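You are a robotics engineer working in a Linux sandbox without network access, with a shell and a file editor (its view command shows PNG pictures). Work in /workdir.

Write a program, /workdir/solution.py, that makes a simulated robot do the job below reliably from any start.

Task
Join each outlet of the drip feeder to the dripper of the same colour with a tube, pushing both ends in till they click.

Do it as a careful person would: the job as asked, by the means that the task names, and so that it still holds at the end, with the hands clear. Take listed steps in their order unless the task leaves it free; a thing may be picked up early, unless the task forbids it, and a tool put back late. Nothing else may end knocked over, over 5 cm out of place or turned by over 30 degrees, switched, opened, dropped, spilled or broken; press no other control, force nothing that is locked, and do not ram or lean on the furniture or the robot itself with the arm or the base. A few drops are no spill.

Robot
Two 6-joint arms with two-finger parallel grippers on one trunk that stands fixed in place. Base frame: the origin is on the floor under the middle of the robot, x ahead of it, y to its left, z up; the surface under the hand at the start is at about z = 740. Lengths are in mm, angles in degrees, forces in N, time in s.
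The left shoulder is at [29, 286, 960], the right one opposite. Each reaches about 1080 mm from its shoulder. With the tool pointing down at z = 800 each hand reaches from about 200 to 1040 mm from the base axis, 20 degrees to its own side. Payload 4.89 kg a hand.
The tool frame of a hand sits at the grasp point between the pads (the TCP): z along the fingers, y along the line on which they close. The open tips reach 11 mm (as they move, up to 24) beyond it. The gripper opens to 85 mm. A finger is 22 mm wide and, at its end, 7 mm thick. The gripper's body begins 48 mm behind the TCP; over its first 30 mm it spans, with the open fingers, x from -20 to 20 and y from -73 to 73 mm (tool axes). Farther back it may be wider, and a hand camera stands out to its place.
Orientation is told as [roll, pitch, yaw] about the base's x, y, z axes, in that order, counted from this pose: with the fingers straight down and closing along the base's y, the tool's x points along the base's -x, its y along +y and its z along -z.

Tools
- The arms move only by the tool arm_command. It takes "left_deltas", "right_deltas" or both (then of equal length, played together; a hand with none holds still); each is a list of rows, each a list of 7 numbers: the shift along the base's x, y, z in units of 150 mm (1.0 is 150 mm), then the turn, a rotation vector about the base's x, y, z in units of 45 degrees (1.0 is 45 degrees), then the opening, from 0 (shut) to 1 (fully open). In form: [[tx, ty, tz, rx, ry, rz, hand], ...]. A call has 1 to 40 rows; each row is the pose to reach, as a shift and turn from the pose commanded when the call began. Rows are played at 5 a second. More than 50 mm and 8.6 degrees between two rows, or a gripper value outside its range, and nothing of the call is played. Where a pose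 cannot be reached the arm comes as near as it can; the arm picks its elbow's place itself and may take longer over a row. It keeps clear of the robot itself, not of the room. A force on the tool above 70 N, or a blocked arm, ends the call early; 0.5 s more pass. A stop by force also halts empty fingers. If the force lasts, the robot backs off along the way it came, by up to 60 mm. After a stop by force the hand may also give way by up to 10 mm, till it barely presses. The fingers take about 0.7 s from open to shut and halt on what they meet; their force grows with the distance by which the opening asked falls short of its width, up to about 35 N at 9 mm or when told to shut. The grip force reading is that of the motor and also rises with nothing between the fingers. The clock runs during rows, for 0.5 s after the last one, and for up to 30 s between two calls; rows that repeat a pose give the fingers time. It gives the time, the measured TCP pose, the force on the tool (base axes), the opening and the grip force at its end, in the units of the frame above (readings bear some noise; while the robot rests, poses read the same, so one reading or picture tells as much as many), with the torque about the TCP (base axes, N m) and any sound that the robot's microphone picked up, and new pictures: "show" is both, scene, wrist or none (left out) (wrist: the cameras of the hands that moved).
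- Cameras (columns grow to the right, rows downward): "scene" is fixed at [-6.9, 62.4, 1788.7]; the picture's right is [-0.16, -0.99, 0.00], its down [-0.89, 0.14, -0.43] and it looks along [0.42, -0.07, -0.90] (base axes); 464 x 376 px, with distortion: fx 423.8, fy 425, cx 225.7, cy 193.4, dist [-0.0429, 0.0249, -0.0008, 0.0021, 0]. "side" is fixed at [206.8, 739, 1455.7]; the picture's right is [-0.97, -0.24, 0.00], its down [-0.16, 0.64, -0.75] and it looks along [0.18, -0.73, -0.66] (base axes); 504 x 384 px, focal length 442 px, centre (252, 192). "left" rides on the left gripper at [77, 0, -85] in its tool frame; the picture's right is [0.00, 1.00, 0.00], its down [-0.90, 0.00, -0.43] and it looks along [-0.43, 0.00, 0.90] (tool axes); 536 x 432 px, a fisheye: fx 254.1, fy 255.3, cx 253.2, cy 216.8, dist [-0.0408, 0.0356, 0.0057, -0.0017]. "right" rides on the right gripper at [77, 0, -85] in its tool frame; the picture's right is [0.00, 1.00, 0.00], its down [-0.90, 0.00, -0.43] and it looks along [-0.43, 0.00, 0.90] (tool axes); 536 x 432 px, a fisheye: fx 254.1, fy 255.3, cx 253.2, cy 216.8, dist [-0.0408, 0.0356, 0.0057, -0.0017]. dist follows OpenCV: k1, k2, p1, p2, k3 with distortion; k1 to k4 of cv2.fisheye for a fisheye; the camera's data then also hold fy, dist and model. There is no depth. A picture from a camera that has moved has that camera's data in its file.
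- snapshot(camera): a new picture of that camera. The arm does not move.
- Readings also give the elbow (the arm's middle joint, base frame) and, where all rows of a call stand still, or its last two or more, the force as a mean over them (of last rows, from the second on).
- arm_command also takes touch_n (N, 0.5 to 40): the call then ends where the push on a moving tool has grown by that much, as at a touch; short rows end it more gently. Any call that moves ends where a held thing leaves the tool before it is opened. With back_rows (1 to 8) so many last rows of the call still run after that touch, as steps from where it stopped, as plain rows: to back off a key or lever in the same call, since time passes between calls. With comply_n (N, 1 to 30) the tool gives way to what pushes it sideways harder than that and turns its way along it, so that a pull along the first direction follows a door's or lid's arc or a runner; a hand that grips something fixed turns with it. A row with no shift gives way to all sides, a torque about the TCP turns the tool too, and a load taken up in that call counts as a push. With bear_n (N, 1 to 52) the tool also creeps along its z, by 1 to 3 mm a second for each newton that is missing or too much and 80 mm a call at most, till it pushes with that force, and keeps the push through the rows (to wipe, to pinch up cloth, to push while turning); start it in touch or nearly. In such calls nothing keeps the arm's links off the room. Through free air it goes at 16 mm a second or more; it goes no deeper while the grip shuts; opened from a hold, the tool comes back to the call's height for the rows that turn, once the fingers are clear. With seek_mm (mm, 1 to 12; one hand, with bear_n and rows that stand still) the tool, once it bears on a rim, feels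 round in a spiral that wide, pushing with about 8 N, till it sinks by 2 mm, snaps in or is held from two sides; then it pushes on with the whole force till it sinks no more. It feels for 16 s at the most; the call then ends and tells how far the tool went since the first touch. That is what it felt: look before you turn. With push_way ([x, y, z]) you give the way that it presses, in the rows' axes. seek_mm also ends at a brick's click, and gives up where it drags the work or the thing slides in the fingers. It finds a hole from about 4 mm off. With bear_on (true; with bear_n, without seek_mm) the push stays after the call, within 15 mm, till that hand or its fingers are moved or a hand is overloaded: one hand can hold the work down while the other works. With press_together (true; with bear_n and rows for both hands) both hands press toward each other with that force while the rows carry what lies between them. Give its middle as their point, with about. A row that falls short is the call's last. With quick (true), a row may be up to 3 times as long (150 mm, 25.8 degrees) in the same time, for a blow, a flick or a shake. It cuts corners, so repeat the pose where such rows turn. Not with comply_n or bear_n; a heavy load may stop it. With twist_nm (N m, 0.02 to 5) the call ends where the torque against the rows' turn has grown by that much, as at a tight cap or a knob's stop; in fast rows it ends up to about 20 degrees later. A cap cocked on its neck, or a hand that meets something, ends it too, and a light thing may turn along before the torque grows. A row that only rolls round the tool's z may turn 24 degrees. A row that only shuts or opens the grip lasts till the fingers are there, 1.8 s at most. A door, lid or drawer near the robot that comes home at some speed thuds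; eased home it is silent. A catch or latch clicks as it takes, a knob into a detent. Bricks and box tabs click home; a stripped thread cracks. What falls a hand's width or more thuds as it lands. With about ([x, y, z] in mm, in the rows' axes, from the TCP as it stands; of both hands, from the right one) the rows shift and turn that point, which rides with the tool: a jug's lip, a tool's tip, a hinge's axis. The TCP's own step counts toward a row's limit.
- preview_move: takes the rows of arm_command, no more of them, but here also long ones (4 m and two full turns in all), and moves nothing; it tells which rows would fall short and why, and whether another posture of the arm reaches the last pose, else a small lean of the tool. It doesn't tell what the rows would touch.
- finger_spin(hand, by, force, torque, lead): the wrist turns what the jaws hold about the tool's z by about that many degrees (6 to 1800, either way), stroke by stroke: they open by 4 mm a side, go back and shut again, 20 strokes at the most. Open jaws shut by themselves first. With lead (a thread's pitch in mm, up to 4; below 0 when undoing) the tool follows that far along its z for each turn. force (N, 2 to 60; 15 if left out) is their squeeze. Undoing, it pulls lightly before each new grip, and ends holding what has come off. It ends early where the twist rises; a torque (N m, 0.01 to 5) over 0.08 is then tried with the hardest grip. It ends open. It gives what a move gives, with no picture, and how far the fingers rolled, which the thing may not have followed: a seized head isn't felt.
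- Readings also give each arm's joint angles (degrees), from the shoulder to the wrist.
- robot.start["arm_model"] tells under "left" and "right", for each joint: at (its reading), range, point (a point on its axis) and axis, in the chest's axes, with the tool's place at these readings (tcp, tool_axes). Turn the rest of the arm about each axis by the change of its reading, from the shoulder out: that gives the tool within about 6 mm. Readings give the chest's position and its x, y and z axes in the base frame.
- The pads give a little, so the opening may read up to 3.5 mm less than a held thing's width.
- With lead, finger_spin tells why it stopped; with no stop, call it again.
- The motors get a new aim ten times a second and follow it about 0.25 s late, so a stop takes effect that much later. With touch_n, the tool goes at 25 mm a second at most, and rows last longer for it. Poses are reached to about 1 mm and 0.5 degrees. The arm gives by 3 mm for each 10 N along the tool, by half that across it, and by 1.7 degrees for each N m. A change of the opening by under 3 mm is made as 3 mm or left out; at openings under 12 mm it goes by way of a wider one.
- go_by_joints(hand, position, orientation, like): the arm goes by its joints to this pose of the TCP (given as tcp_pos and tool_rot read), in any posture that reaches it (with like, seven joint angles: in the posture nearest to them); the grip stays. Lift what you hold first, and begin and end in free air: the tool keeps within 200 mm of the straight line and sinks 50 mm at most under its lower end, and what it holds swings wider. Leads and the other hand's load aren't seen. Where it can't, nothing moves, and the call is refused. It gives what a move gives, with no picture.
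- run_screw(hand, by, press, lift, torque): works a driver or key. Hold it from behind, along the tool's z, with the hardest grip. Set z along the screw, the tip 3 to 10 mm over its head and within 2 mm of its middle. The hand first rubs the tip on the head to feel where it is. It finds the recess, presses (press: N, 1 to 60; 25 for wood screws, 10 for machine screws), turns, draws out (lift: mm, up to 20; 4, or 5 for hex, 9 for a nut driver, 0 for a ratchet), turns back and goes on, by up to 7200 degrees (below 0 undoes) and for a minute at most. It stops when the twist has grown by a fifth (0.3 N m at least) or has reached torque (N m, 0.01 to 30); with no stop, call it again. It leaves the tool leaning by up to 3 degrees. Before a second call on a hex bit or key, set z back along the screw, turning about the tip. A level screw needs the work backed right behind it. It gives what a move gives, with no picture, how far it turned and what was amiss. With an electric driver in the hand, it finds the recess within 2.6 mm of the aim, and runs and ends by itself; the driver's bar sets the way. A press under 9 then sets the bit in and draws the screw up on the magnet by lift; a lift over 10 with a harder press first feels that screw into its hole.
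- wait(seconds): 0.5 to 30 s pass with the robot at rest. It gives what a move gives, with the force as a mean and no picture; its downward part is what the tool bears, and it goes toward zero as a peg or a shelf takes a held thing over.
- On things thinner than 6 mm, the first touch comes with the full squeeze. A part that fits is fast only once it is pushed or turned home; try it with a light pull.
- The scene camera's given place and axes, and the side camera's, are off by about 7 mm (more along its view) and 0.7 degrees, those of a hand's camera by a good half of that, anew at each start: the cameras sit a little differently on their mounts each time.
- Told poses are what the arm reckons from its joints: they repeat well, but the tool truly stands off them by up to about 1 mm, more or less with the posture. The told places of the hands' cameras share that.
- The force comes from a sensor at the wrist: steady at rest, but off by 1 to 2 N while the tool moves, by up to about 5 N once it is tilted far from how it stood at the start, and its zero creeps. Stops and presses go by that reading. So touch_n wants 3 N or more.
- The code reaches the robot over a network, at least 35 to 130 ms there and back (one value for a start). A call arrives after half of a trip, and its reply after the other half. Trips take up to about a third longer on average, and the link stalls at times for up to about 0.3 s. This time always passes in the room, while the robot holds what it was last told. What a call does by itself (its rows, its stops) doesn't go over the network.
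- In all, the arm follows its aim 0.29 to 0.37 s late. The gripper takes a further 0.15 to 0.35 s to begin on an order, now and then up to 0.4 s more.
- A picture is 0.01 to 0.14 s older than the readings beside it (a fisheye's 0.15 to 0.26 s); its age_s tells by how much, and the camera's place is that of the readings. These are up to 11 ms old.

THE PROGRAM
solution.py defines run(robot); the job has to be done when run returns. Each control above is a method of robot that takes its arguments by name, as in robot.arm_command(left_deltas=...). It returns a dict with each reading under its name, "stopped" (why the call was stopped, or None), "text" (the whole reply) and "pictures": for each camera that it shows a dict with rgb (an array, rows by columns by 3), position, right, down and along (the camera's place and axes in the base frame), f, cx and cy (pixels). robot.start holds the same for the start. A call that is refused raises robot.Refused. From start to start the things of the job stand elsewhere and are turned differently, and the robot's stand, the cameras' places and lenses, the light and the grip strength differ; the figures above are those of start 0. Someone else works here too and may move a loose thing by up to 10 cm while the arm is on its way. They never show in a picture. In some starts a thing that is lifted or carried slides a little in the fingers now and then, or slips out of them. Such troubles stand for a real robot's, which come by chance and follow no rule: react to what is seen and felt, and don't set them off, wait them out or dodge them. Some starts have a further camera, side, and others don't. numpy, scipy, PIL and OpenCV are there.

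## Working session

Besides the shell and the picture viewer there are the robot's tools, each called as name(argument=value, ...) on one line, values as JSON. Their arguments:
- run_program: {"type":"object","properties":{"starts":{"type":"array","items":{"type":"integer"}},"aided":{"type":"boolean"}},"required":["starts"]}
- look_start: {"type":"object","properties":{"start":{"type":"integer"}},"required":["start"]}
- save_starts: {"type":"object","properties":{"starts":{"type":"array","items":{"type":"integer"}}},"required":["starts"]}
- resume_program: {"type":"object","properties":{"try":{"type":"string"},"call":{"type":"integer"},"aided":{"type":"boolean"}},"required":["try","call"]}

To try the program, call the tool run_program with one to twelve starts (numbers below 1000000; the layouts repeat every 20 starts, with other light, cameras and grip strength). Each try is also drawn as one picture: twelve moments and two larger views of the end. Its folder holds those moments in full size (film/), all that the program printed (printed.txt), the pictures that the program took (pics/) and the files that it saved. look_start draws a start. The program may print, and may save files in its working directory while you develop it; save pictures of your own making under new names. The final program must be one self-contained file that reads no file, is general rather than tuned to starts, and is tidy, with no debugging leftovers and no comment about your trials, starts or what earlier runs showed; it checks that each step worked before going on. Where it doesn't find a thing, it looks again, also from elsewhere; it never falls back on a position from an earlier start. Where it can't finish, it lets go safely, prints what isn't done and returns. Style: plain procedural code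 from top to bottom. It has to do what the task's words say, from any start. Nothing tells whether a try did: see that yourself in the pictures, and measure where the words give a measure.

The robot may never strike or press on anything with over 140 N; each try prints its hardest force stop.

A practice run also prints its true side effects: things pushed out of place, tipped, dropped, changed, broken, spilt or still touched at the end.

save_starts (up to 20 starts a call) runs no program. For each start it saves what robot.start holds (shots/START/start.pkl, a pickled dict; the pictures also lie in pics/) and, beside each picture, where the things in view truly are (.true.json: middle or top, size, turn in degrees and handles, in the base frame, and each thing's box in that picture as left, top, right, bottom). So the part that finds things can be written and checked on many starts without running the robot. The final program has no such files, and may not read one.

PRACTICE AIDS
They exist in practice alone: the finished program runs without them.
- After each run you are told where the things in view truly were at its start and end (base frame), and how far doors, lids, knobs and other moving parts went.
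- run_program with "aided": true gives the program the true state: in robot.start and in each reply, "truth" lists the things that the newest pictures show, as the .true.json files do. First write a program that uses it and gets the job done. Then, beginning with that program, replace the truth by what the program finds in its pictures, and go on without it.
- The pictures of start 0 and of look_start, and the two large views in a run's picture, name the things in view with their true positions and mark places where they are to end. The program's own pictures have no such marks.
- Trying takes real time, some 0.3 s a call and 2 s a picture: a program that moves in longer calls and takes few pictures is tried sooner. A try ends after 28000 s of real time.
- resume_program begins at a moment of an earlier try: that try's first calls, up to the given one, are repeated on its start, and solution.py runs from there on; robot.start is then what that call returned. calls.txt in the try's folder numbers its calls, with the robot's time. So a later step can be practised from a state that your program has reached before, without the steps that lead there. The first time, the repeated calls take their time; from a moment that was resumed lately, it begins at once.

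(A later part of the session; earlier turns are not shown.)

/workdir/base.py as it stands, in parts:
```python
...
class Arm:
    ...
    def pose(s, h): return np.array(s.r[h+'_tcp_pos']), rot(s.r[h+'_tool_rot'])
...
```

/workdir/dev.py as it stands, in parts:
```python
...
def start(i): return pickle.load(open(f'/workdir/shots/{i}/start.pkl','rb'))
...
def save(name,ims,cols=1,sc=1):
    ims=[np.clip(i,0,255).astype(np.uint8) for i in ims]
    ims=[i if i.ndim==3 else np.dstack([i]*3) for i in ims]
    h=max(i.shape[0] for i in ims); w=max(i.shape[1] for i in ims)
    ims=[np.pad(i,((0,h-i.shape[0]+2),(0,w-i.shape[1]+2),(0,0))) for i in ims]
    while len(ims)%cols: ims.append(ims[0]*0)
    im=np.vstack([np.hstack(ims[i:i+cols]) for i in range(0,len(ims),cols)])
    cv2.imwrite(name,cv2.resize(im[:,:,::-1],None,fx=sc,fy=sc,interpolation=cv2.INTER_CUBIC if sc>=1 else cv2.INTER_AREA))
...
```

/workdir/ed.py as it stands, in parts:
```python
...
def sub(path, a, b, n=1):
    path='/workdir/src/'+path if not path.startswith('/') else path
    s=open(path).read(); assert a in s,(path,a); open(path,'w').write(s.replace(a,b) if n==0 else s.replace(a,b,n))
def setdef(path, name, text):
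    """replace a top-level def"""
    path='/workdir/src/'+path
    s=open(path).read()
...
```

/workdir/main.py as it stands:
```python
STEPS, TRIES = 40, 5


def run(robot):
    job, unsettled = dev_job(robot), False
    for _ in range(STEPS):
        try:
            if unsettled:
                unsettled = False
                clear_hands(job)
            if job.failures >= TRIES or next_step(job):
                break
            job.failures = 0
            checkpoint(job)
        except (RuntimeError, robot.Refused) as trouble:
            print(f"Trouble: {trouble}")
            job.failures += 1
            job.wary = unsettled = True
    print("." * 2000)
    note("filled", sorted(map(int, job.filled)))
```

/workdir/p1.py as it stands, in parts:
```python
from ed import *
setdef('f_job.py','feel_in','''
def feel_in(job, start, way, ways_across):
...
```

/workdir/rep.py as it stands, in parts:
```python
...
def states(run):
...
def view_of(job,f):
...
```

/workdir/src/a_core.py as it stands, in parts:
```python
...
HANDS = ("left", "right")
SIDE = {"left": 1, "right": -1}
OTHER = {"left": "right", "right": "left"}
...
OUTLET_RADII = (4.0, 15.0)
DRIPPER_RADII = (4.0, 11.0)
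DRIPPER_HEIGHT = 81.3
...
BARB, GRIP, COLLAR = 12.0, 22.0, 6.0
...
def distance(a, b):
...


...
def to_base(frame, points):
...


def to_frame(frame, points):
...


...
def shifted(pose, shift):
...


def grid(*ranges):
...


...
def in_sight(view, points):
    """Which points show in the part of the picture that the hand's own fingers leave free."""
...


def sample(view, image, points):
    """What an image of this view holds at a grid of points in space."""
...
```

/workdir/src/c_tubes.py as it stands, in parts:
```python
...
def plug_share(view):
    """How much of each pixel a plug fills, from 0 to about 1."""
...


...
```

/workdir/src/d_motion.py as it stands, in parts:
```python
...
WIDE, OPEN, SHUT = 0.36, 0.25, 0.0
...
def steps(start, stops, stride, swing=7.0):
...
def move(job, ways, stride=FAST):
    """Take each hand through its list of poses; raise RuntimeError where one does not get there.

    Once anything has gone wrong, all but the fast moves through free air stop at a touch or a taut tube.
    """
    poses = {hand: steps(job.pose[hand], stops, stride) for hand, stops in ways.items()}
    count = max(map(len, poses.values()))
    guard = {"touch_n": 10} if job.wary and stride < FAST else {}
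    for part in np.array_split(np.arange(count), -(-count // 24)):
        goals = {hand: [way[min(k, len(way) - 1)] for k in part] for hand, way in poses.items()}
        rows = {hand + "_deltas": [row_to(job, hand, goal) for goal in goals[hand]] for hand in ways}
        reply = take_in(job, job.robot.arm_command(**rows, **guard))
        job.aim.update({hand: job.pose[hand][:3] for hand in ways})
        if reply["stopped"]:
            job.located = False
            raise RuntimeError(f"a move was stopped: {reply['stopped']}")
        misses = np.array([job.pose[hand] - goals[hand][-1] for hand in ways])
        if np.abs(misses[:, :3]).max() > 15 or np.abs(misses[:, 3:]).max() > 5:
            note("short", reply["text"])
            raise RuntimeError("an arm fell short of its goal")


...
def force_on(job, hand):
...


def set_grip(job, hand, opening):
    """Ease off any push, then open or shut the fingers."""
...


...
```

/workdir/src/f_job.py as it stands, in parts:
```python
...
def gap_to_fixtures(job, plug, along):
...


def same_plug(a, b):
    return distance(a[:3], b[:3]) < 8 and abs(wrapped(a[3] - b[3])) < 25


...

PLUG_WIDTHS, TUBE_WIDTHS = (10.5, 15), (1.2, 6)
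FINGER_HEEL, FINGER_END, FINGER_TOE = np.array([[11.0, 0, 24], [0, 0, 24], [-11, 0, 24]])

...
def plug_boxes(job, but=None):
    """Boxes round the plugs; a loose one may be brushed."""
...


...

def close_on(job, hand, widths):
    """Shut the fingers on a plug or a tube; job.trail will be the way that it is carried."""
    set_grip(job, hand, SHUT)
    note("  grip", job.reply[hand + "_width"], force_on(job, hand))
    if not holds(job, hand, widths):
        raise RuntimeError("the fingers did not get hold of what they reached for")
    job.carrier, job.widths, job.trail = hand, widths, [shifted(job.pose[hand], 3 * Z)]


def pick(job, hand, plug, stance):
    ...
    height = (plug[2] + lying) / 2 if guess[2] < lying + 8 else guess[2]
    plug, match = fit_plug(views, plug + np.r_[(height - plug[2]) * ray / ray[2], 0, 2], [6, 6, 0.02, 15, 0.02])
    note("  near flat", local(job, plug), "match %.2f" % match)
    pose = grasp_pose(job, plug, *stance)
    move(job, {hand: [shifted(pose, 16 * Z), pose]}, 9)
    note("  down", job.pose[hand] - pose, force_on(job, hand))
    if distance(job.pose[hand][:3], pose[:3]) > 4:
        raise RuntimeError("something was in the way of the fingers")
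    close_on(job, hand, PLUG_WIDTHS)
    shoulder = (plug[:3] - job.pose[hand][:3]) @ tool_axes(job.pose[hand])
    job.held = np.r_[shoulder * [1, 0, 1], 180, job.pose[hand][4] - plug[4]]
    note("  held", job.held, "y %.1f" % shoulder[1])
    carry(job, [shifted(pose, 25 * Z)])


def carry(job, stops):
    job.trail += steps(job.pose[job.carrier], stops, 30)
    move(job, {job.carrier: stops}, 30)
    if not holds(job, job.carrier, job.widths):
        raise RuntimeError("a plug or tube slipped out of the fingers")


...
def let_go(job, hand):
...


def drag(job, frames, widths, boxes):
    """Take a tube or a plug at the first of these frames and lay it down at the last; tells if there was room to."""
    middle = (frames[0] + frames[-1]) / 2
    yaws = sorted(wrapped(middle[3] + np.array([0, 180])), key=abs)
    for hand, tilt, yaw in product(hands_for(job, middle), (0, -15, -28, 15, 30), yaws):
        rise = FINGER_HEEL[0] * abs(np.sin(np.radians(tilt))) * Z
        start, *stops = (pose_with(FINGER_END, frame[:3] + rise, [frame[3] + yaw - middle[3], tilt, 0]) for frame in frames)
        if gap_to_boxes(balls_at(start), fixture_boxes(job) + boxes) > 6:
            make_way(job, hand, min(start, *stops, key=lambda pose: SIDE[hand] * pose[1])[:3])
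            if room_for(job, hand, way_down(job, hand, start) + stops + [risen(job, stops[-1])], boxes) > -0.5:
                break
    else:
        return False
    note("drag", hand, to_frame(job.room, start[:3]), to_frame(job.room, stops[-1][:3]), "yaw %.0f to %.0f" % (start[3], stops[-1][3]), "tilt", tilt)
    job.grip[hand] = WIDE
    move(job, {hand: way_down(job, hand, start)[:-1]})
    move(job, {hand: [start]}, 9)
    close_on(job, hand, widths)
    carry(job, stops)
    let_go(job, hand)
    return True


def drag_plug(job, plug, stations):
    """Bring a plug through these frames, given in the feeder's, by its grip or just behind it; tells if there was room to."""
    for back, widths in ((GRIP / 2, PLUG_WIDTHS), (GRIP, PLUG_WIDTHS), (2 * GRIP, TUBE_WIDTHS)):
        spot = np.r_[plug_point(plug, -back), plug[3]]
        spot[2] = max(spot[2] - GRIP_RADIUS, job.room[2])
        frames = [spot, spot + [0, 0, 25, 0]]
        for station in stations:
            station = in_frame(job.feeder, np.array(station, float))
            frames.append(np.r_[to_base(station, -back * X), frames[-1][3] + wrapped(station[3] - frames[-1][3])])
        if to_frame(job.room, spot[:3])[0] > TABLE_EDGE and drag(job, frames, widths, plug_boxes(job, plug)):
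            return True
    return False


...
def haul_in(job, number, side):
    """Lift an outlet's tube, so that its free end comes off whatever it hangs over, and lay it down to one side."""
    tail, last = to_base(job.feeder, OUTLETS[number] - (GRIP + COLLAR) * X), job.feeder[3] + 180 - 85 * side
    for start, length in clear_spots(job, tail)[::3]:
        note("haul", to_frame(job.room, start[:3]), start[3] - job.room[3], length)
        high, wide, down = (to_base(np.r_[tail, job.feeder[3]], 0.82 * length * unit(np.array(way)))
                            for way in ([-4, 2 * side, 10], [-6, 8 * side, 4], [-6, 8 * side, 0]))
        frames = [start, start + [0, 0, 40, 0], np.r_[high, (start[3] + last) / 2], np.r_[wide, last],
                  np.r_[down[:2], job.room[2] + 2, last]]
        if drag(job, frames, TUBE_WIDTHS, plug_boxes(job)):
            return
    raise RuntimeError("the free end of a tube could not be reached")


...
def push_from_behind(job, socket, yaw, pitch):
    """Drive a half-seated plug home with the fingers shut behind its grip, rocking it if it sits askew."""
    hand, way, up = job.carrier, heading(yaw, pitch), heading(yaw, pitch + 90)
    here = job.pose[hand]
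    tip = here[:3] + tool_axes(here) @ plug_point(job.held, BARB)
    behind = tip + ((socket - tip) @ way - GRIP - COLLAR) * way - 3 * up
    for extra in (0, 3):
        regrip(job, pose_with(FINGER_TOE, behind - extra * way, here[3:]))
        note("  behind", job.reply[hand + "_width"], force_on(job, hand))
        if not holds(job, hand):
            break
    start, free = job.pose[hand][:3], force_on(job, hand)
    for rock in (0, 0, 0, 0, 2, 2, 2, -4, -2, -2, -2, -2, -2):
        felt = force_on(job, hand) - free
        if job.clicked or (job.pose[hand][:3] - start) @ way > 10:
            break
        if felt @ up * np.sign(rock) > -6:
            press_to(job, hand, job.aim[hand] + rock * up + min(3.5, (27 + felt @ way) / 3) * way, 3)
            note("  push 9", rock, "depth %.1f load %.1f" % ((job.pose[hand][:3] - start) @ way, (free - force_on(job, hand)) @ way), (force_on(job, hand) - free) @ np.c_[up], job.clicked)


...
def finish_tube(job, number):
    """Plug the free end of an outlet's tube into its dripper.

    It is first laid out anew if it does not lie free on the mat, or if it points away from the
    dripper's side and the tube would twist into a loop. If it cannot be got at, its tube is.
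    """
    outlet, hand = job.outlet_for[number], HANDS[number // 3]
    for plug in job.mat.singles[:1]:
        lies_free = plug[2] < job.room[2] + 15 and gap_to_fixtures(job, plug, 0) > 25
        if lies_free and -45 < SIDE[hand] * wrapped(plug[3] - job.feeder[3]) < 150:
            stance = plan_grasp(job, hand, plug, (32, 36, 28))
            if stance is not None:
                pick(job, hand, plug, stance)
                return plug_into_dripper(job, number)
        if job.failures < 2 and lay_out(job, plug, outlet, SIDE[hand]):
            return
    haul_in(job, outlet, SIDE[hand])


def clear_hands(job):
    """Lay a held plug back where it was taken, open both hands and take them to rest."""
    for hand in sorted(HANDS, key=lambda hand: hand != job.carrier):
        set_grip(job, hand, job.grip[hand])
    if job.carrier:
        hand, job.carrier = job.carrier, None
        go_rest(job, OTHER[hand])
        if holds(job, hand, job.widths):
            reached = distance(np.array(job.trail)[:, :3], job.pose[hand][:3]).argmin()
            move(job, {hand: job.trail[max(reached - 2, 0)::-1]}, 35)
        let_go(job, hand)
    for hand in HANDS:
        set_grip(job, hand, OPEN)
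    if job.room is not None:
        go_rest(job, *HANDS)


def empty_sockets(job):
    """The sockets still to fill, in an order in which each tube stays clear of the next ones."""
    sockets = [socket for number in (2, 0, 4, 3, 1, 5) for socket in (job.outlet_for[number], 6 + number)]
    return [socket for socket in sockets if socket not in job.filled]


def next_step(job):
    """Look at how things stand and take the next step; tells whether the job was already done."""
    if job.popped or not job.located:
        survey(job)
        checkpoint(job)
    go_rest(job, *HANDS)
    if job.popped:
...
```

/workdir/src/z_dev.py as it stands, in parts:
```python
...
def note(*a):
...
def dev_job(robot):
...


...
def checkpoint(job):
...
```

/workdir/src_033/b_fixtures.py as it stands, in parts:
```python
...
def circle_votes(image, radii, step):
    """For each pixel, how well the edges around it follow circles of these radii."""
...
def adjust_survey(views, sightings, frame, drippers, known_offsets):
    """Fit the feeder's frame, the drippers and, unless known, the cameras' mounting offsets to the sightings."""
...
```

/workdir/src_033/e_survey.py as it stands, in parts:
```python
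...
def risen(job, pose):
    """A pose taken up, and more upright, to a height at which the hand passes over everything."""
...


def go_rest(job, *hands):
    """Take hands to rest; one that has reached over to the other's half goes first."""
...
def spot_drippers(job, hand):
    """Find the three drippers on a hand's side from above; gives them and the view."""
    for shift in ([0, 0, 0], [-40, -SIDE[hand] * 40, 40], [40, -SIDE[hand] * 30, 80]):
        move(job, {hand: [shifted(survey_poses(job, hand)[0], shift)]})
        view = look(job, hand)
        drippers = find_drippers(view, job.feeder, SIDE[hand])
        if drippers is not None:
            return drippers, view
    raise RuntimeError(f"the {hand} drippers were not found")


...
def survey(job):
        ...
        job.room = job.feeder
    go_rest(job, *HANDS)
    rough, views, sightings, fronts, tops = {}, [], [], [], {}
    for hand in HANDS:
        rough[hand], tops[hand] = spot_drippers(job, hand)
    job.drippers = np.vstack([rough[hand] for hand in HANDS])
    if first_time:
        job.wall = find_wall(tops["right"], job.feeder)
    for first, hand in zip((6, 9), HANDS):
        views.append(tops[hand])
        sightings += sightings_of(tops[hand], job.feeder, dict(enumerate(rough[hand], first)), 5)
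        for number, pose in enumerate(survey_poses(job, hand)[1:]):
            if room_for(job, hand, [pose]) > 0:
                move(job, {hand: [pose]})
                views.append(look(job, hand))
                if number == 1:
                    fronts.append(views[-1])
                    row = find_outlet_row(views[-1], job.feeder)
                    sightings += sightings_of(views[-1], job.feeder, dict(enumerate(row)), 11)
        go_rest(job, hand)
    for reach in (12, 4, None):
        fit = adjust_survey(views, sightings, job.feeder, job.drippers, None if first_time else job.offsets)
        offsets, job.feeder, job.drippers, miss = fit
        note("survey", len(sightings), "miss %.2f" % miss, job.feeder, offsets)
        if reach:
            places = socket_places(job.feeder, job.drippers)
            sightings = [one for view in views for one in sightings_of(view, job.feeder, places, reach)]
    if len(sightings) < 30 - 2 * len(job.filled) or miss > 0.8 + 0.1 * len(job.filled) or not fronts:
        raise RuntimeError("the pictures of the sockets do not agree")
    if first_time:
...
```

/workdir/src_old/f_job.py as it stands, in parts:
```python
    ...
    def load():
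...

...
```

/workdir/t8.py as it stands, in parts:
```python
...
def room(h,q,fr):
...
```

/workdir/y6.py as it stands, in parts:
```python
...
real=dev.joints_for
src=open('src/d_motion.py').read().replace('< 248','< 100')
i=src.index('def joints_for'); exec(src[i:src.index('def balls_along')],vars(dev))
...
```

View /workdir/runs/036_start6017/film.png

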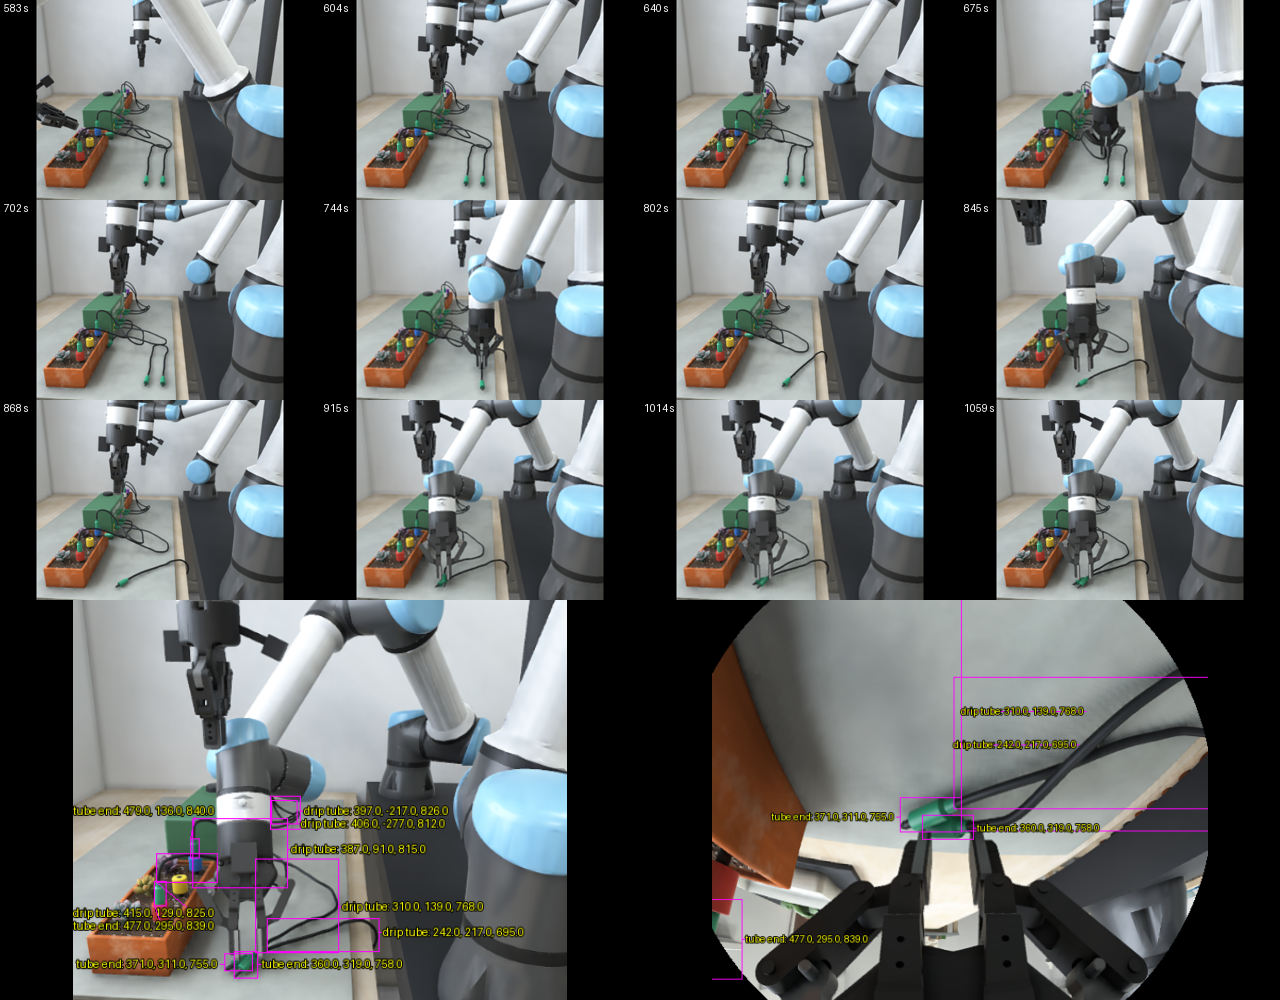

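```bash
cd /workdir; python3 - <<'E'
from ed import *
f='f_job.py'
sub(f,"PLUG_WIDTHS, TUBE_WIDTHS = (10.5, 15), (1.2, 6)\n","ON_TUBE, ON_PLUG, ON_MORE = 1.2, 10.5, 15  # the least openings of fingers that have shut on these\n")
setdef(f,'holds','''
def holds(job, hand, least):
    return least < job.reply[hand + "_width"] < ON_MORE
''')
setdef(f,'close_on','''
def close_on(job, hand, least):
    """Shut the fingers on a plug or a tube, and note how both hands stand, so that it can be brought back."""
    set_grip(job, hand, SHUT)
    note("  grip", job.reply[hand + "_width"], force_on(job, hand))
    if not holds(job, hand, least):
        raise RuntimeError("the fingers did not get hold of what they reached for")
    job.carrier, job.least, job.trail, job.parked = hand, least, [shifted(job.pose[hand], 3 * Z)], job.pose[OTHER[hand]]
''')
sub(f,'close_on(job, hand, PLUG_WIDTHS)','close_on(job, hand, ON_PLUG)')
sub(f,'holds(job, job.carrier, job.widths)','holds(job, job.carrier, job.least)')
sub(f,'def drag(job, frames, widths, boxes)','def drag(job, frames, boxes)')
sub(f,'close_on(job, hand, widths)','close_on(job, hand, ON_TUBE)')
sub(f,'for back, widths in ((GRIP / 2, PLUG_WIDTHS), (GRIP, PLUG_WIDTHS), (2 * GRIP, TUBE_WIDTHS)):','for back in (GRIP / 2, GRIP, 2 * GRIP):')
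sub(f,'drag(job, frames, widths, plug_boxes(job, plug))','drag(job, frames, plug_boxes(job, plug))')
sub(f,'drag(job, frames, TUBE_WIDTHS, plug_boxes(job))','drag(job, frames, plug_boxes(job))')
sub(f,'if not holds(job, hand):','if not holds(job, hand, ON_PLUG):')
setdef(f,'clear_hands','''
def clear_hands(job):
    """Lay what is held back where it was taken, open both hands and take them to rest."""
    hand, job.carrier = job.carrier, None
    if hand:
        set_grip(job, hand, job.grip[hand])
        set_grip(job, OTHER[hand], job.grip[OTHER[hand]])
        move(job, {OTHER[hand]: [risen(job, job.pose[OTHER[hand]]), job.parked]})
        if holds(job, hand, ON_TUBE):
            reached = distance(np.array(job.trail)[:, :3], job.pose[hand][:3]).argmin()
            move(job, {hand: job.trail[max(reached - 2, 0)::-1]}, 35)
        let_go(job, hand)
    for hand in HANDS:
        set_grip(job, hand, OPEN)
    if job.room is not None:
        go_rest(job, *HANDS)


def recover(job):
    """Clear the hands after a trouble; tells whether that worked."""
    job.failures, job.wary = job.failures + 1, True
    for _ in range(3):
        try:
            clear_hands(job)
            return True
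        except (RuntimeError, job.robot.Refused) as trouble:
            print(f"Trouble while clearing the hands: {trouble}")
    return False
''')
open('main.py','w').write('''STEPS, TRIES = 40, 5


def run(robot):
    job = dev_job(robot)
    for _ in range(STEPS):
        try:
            if next_step(job):
                break
            job.failures = 0
            checkpoint(job)
        except (RuntimeError, robot.Refused) as trouble:
            print(f"Trouble: {trouble}")
            if not recover(job) or job.failures == TRIES:
                break
    print("." * 2000)
    note("filled", sorted(map(int, job.filled)))
''')
sub('d_motion.py','''note("short", reply["text"])''','''note("short", [l for l in reply["text"].split("\\n") if "short" in l])''')
E
./build.sh; python3 lint.py; cat lint.py
```

```text
1541 solution.py
unused: ['run', 'time', 'traceback', 'truth_held']
unused local truth_near {'job'}
import ast,builtins,sys,symtable
src=open(sys.argv[1] if len(sys.argv)>1 else 'solution.py').read()
top=symtable.symtable(src,'s','exec')
defined={s.get_name() for s in top.get_symbols() if s.is_assigned() or s.is_imported() or s.is_namespace()}|set(dir(builtins))
used=set()
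def walk(t):
    for s in t.get_symbols():
        if s.is_referenced() and (s.is_global() or t is top):
            used.add(s.get_name())
            if s.get_name() not in defined: print('undefined',s.get_name(),'in',t.get_name())
    for c in t.get_children(): walk(c)
walk(top)
print('unused:',sorted(defined-used-set(dir(builtins))))
tree=ast.parse(src)
for f in ast.walk(tree):
    if isinstance(f,ast.FunctionDef):
        names=[n for n in ast.walk(f) if isinstance(n,ast.Name)]
        st={n.id for n in names if isinstance(n.ctx,ast.Store)}|{a.arg for a in f.args.args}; ld={n.id for n in names if isinstance(n.ctx,ast.Load)}
        if st-ld-{'_'}: print('unused local',f.name,st-ld-{'_'})
```

resume_program(try="032_start6017", call=490)

```text
start 6017: the program ran to its end; ended at 699 s after 88 calls; force stops 0; side effects: none; picture: runs/037_start6017/film.png
truly, at the start (base frame, mm): drip tube middle [280.0, 180.0, 752.0]; tube end middle [257.0, 304.0, 755.0], turned 41.0 degrees; tube end middle [301.0, 305.0, 755.0], turned 33.0 degrees; drip tube middle [283.0, -105.0, 752.0]; tube end middle [260.0, 19.0, 755.0], turned 41.0 degrees; tube end middle [304.0, 20.0, 755.0], turned 33.0 degrees; drip tube middle [286.0, -390.0, 752.0]; tube end middle [263.0, -266.0, 755.0], turned 41.0 degrees; tube end middle [307.0, -265.0, 755.0], turned 33.0 degrees; drip tube middle [368.0, 181.0, 752.0]; tube end middle [345.0, 305.0, 755.0], turned 41.0 degrees; tube end middle [389.0, 306.0, 755.0], turned 33.0 degrees; drip tube middle [371.0, -104.0, 752.0]; tube end middle [348.0, 20.0, 755.0], turned 41.0 degrees; tube end middle [392.0, 21.0, 755.0], turned 33.0 degrees; drip tube middle [374.0, -389.0, 752.0]
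truly, at the end (base frame, mm): drip tube middle [279.0, 180.0, 752.0]; tube end middle [257.0, 304.0, 755.0], turned 32.0 degrees; tube end middle [301.0, 305.0, 756.0], turned 32.0 degrees; drip tube middle [366.0, 89.0, 815.0]; tube end middle [453.0, 141.0, 841.0], turned -122.0 degrees; tube end middle [441.0, -9.0, 791.0], turned 104.0 degrees; drip tube middle [397.0, -217.0, 826.0]; tube end middle [483.0, -274.0, 840.0], turned 155.0 degrees; tube end middle [443.0, -129.0, 791.0], turned 91.0 degrees; drip tube middle [318.0, 72.0, 779.0]; tube end middle [420.0, 150.0, 776.0], turned -172.0 degrees; tube end middle [441.0, 31.0, 791.0], turned 134.0 degrees; drip tube middle [416.0, 131.0, 821.0]; tube end middle [481.0, 298.0, 839.0], turned -136.0 degrees; tube end middle [442.0, -49.0, 791.0], turned 86.0 degrees; drip tube middle [405.0, -277.0, 812.0]
 tool changed by as much as was asked; the commanded pose now lies on the row's line, as far along as the tool got
Trouble while clearing the hands: a move was stopped: stopped in row 13 (left hand): the force on the tool changed by as much as was asked; the commanded pose now lies on the row's line, as far along as the tool got
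Trouble: the left drippers were not found
Trouble: the left drippers were not found
Trouble: the left drippers were not found
................................................................................................................................................................................................................................................................................................................................................................................................................................................................................................................................................................................................................................................................................................................................................................................................................................................................................................................................................................................................................................................................................................................................................................................................................................................................................................................................................................................................................................................................................................................................................................................................................................................................................................................................................................................................................................................................................................................................................................................................................................................................................
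  699 filled [0, 1, 3, 4, 5, 6, 8, 9, 10]
```

```bash
cd /workdir; grep -v "push \|^left\|^right_\|^chest" runs/037_start6017/printed.txt | cut -c1-200 | head -50; cut -c1-220 runs/037_start6017/calls.txt | sed -n 505,545p; ls runs/037_start6017/pics | grep png | tr '\n' ' '
```

```text
  586 restored /workdir/runs/032_start6017/state_435.pkl
  588 over 1 tubes sure -0.18 []
  592 over 1 tubes sure -0.05 []
  597 over 1 tubes sure 0.50 [[10.8, 208.8, 6.5, -6.6, -0.0]]
  602 over 1 tubes sure -0.08 []
  602   space 0.74
  602 stray [2.4, 203.6, 57.2, 354.2, -20.7] [ 6.4 16.3]
  607 drag left [-19.8 205.8  80.8] [-88.  377.3  28.3] yaw -5 to 101 tilt 30
  614   grip 3.7 [ 1.8 -1.   1. ]
Trouble: a move was stopped: stopped in row 13 (left hand): the force on the tool changed by as much as was asked; the commanded pose now lies on the row's line, as far along as the tool got
Trouble while clearing the hands: a move was stopped: stopped in row 13 (left hand): the force on the tool changed by as much as was asked; the commanded pose now lies on the row's line, as far along 
Trouble: the left drippers were not found
Trouble: the left drippers were not found
Trouble: the left drippers were not found
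........................................................................................................................................................................................................
  699 filled [0, 1, 3, 4, 5, 6, 8, 9, 10]
505 599.8 s arm_command
506 600.9 s wait
507 600.9 s snapshot
508 602.0 s wait
509 602.0 s snapshot
510 602.8 s snapshot
511 606.9 s arm_command
512 607.3 s preview_move
513 607.6 s preview_move
514 611.3 s arm_command
515 612.9 s arm_command
516 614.3 s arm_command
517 626.7 s arm_command
518 627.5 s arm_command
519 628.4 s arm_command
520 629.5 s arm_command
521 641.2 s arm_command
522 643.1 s arm_command
523 644.5 s arm_command
524 646.8 s arm_command
525 648.3 s arm_command
526 649.4 s wait
527 649.4 s snapshot
528 650.5 s wait
529 650.5 s snapshot
530 652.6 s arm_command
531 653.9 s arm_command
532 654.9 s wait
533 654.9 s snapshot
534 656.6 s arm_command
535 657.6 s wait
536 657.6 s snapshot
537 659.3 s arm_command
538 660.3 s wait
539 660.4 s snapshot
540 661.6 s arm_command
541 662.5 s arm_command
542 664.2 s arm_command
543 665.6 s arm_command
544 666.7 s wait
545 666.7 s snapshot
541_left.png 543_right.png 546_left.png 548_right.png 551_left.png 553_right.png 556_left.png 558_right.png 559_scene.png 577_left.png 579_right.png 583_left.png 586_left.png 589_left.png 595_left.png 597_right.png 601_left.png 605_left.png 608_left.png 614_left.png 616_right.png 620_left.png 623_left.png 626_left.png 
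```

View /workdir/runs/037_start6017/film.png

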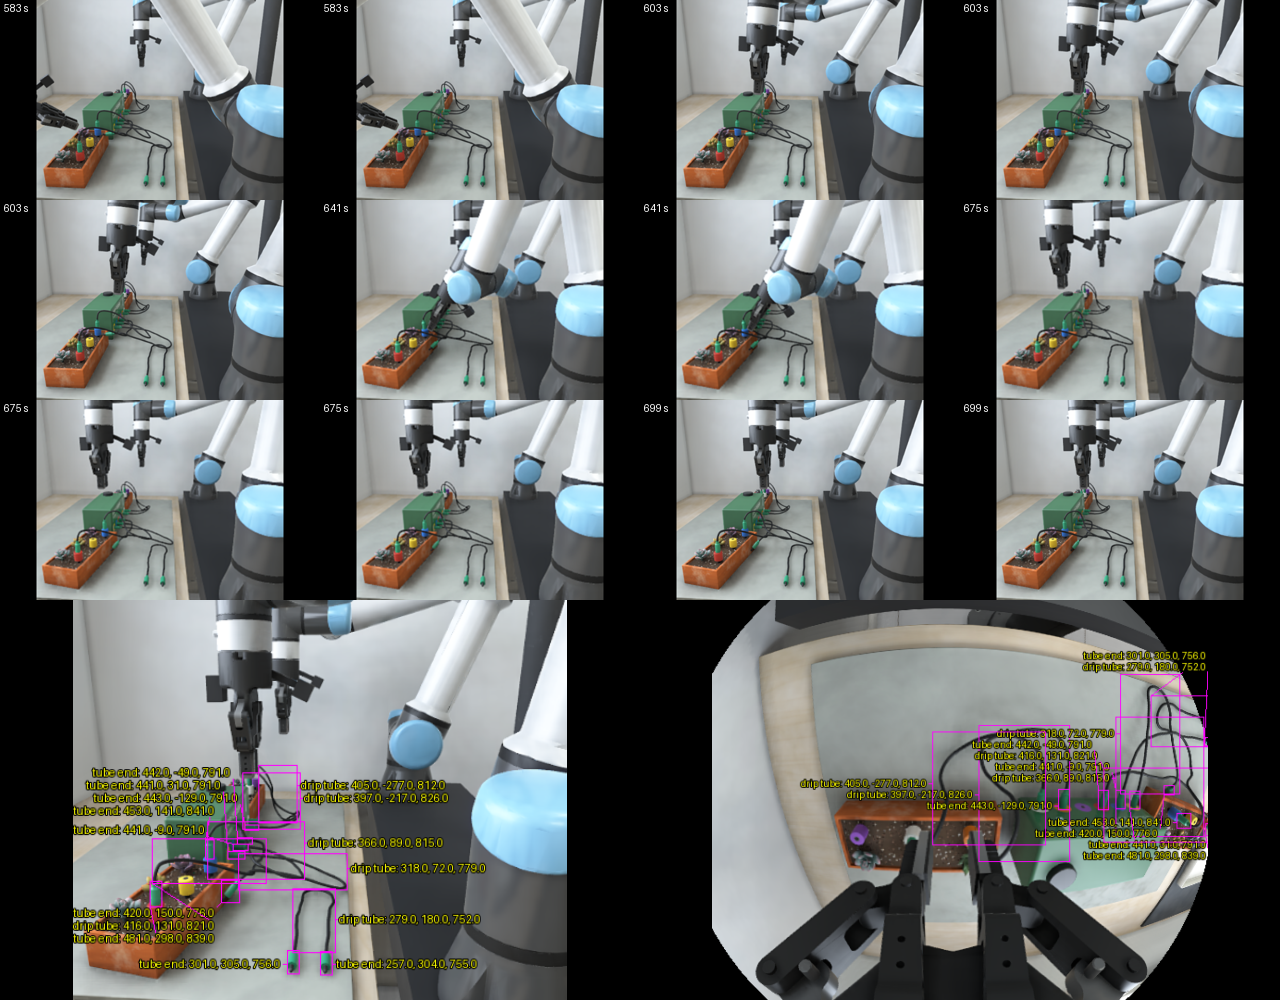

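```bash
cd /workdir; cat > z7.py <<'E'
from rep import *
job=SimpleNamespace(**states('032_start6017')[-1])
ims=[]
for f in ('583_left','586_left','589_left'):
    v=view_of(job,f'runs/037_start6017/pics/{f}.png')
    P=to_base(job.feeder, grid(np.arange(-120, 200.0), np.arange(130, 560.0), [DRIPPER_HEIGHT])[:, :, 0])
    ims+=[sample(v,v.rgb,P)*170, sample(v,plug_share(v),P+13*Z)*200]
save('v/a.png',ims,2,1.2)
E
python3 z7.py
```

```text
(no output)
```

View /workdir/v/a.png

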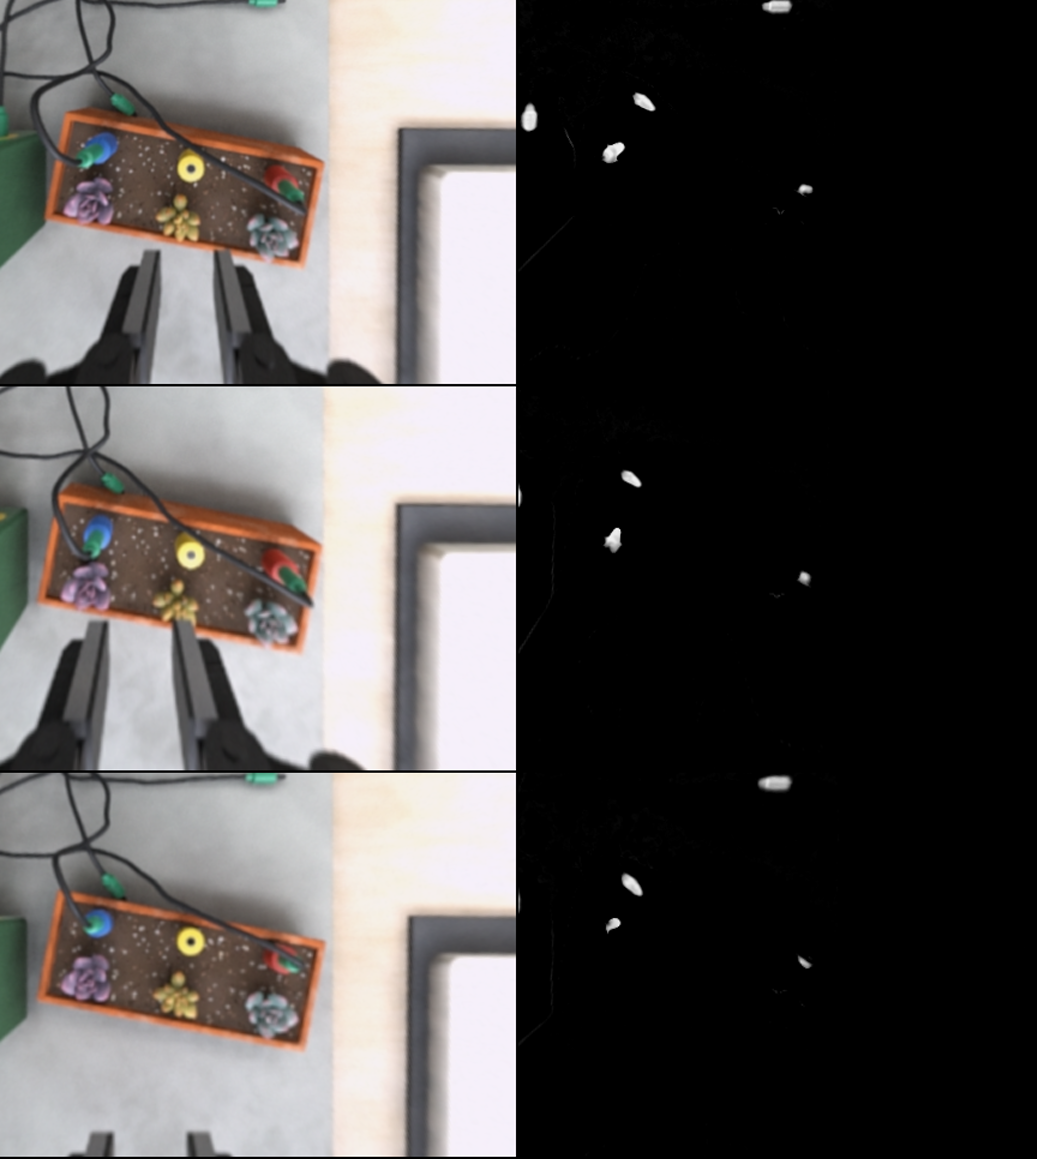

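```bash
cd /workdir; python3 - <<'E'
from ed import *
f='f_job.py'
sub(f,'def drag(job, frames, boxes)','def drag(job, frames, least, boxes)')
sub(f,'close_on(job, hand, ON_TUBE)','close_on(job, hand, least)')
sub(f,'''    for back in (GRIP / 2, GRIP, 2 * GRIP):''','''    for back, least in ((GRIP / 2, ON_PLUG), (GRIP, ON_PLUG), (2 * GRIP, ON_TUBE))[:2 + lies_free(job, plug)]:''')
sub(f,'drag(job, frames, plug_boxes(job, plug))','drag(job, frames, least, plug_boxes(job, plug))')
sub(f,'drag(job, frames, plug_boxes(job))','drag(job, frames, ON_TUBE, plug_boxes(job))')
sub(f,'''def same_plug(''','''def lies_free(job, plug):
    return bool(plug[2] < job.room[2] + 15 and gap_to_fixtures(job, plug, 0) > 25)


def same_plug(''')
sub(f,'''        lies_free = plug[2] < job.room[2] + 15 and gap_to_fixtures(job, plug, 0) > 25
        if lies_free and''','''        if lies_free(job, plug) and''')
setdef('b_fixtures.py','find_drippers','''
def peaks(score, points):
    """The eight best places of a map that lie apart, each with its score."""
    found = []
    for _ in range(8):
        best = np.unravel_index(score.argmax(), score.shape)
        found.append((points[best], score[best]))
        score = score * (distance(points, points[best]) >= 22)
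    return found


def find_drippers(view, frame, side, filled):
    """The three drippers on one side of the feeder, from the inner one outward; a filled one shows by its plug."""
    points = to_base(frame, grid(np.arange(-120, 200.0), side * np.arange(130, 560.0), [DRIPPER_HEIGHT])[:, :, 0])
    image = sample(view, view.rgb, points)
    radius = np.hypot(*np.mgrid[-9:10, -9:10])
    ring = ((radius > 5.2) & (radius < 9.2)).astype(np.float32)
    colour = cv2.filter2D(image, -1, ring / ring.sum())
    spread = np.sqrt(np.abs(cv2.filter2D(image ** 2, -1, ring / ring.sum()) - colour ** 2).sum(-1))
    empty = circle_votes(image, DRIPPER_RADII, 1.0) * np.minimum(colour.max(-1), 1) / (spread + 0.15)
    green = cv2.GaussianBlur(sample(view, plug_share(view), points + 15 * Z), (0, 0), 4)
    found = [peaks(score * in_sight(view, points), points) for score in (empty, green)]
    rows = [(sa * sb * sc, [a, b, c]) for (a, sa), (b, sb), (c, sc) in product(*(found[full] for full in filled))
            if distance(a + c, 2 * b) < 12 and 70 < distance(a, b) < 90
            and distance(a, frame[:3]) < distance(c, frame[:3])]
    return np.array(max(rows, key=lambda row: row[0])[1]) if rows else None
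''')
e='e_survey.py'
sub(e,'find_drippers(view, job.feeder, SIDE[hand])','find_drippers(view, job.feeder, SIDE[hand], [socket in job.filled for socket in DRIPPERS[hand]])')
sub(e,'''    for first, hand in zip((6, 9), HANDS):''','''    for hand in HANDS:''')
sub(e,'dict(enumerate(rough[hand], first))','dict(zip(DRIPPERS[hand], rough[hand]))')
sub(e,'''        fit = adjust_survey(''','''        sightings = [one for one in sightings if one[1] < 6 or one[1] not in job.filled]
        fit = adjust_survey(''')
sub('a_core.py','''DRIPPER_RADII = ''','''DRIPPERS = {"left": (6, 7, 8), "right": (9, 10, 11)}  # as sockets; the outlets are 0 to 5
DRIPPER_RADII = ''')
open('src/z_inject.py','w').write('''

import glob, inspect
INJECT = {0: ("resurvey",), 1: ("wary",), 2: ("plug_into_outlet", 1, .45), 3: ("plug_into_outlet", 3, .7), 4: ("plug_into_dripper", 1, .5),
          5: ("plug_into_dripper", 2, .3), 6: ("plug_into_dripper", 4, .6), 7: ("plug_into_dripper", 5, .85), 8: ("drag", 1, .4),
          9: ("miss", 4), 10: ("miss", 7), 11: ("resurvey",)}
def inject(job):
    global carry, next_step, aim_at_socket
    mode = None
    for i in range(20):
        s = pickle.load(open(f"/workdir/shots/{i}/start.pkl", "rb"))
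        if distance(s["left_tcp_pos"], job.robot.start["left_tcp_pos"]) + distance(s["right_tcp_pos"], job.robot.start["right_tcp_pos"]) < 1.5:
            mode = INJECT.get(i)
    note("inject", mode)
    if not mode: return
    count = [0]
    if mode[0] == "wary": job.wary = True
    elif mode[0] == "resurvey":
        real, done = next_step, set()
        def next_step(job):
            if len(job.filled) in (3, 6, 9, 11) and len(job.filled) not in done:
                done.add(len(job.filled)); job.located = False
            return real(job)
    elif mode[0] == "miss":
        real = aim_at_socket
        def aim_at_socket(job, *a):
            count[0] += 1
            if count[0] == mode[1]: raise RuntimeError("injected miss")
            return real(job, *a)
    else:
        real = carry
        def carry(job, stops):
            if inspect.stack()[1].function == mode[0]:
                count[0] += 1
                if count[0] == mode[1]:
                    way = steps(job.pose[job.carrier], stops, 30)
                    real(job, way[:int(len(way) * mode[2])])
                    set_grip(job, job.carrier, WIDE); set_grip(job, job.carrier, SHUT)
                    note("dropped at", to_frame(job.room, job.pose[job.carrier][:3]))
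                    raise RuntimeError("injected drop")
            real(job, stops)


''')
sub('/workdir/main.py','    job = dev_job(robot)\n','    job = dev_job(robot)\n    inject(job)\n')
E
./build.sh; python3 lint.py; cat > z7.py <<'E'
from rep import *
job=SimpleNamespace(**states('032_start6017')[-1])
print(job.drippers[:3])
for f in ('583_left','586_left','589_left'):
    v=view_of(job,f'runs/037_start6017/pics/{f}.png')
    print(find_drippers(v,job.feeder,1,[True,False,True]))
E
python3 z7.py; python3 -c "
import pickle
for i in range(12):
    s=pickle.load(open(f'shots/{i}/start.pkl','rb')); print(i,s['left_tcp_pos'],s['right_tcp_pos'])"
```

```text
1596 solution.py
unused: ['glob', 'run', 'time', 'traceback', 'truth_held']
unused local truth_near {'job'}
[[478.76 136.   829.81]
 [477.91 215.96 829.79]
 [477.21 296.1  829.87]]
[[453.25 139.77 829.99]
 [467.38 219.93 829.99]
 [482.52 299.1  829.99]]
[[454.25 139.78 829.99]
 [467.38 219.93 829.99]
 [484.53 298.12 829.99]]
[[453.24 140.77 829.99]
 [467.38 219.93 829.99]
 [484.53 298.12 829.99]]
0 [533.7, 172.1, 1072.3] [565.7, -348.9, 1082.6]
1 [470.3, 60.0, 1146.6] [542.9, -366.9, 1097.1]
2 [552.4, 92.6, 1103.3] [497.1, -427.5, 1135.1]
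3 [559.1, 37.9, 1043.6] [511.9, -431.3, 1132.7]
4 [541.7, 144.8, 1146.8] [531.2, -265.2, 1120.1]
5 [637.5, 167.4, 1067.2] [527.5, -369.0, 1135.3]
6 [595.8, 319.4, 1050.9] [662.2, -305.3, 1077.6]
7 [527.1, 190.3, 1048.8] [572.6, -348.2, 1117.7]
8 [516.2, 219.0, 1067.3] [604.0, -331.7, 1103.1]
9 [554.7, 80.2, 1073.2] [563.8, -377.0, 1077.1]
10 [559.1, -40.5, 1087.6] [368.1, -472.8, 1051.8]
11 [529.3, 184.4, 1145.8] [675.1, -344.4, 1078.2]
```

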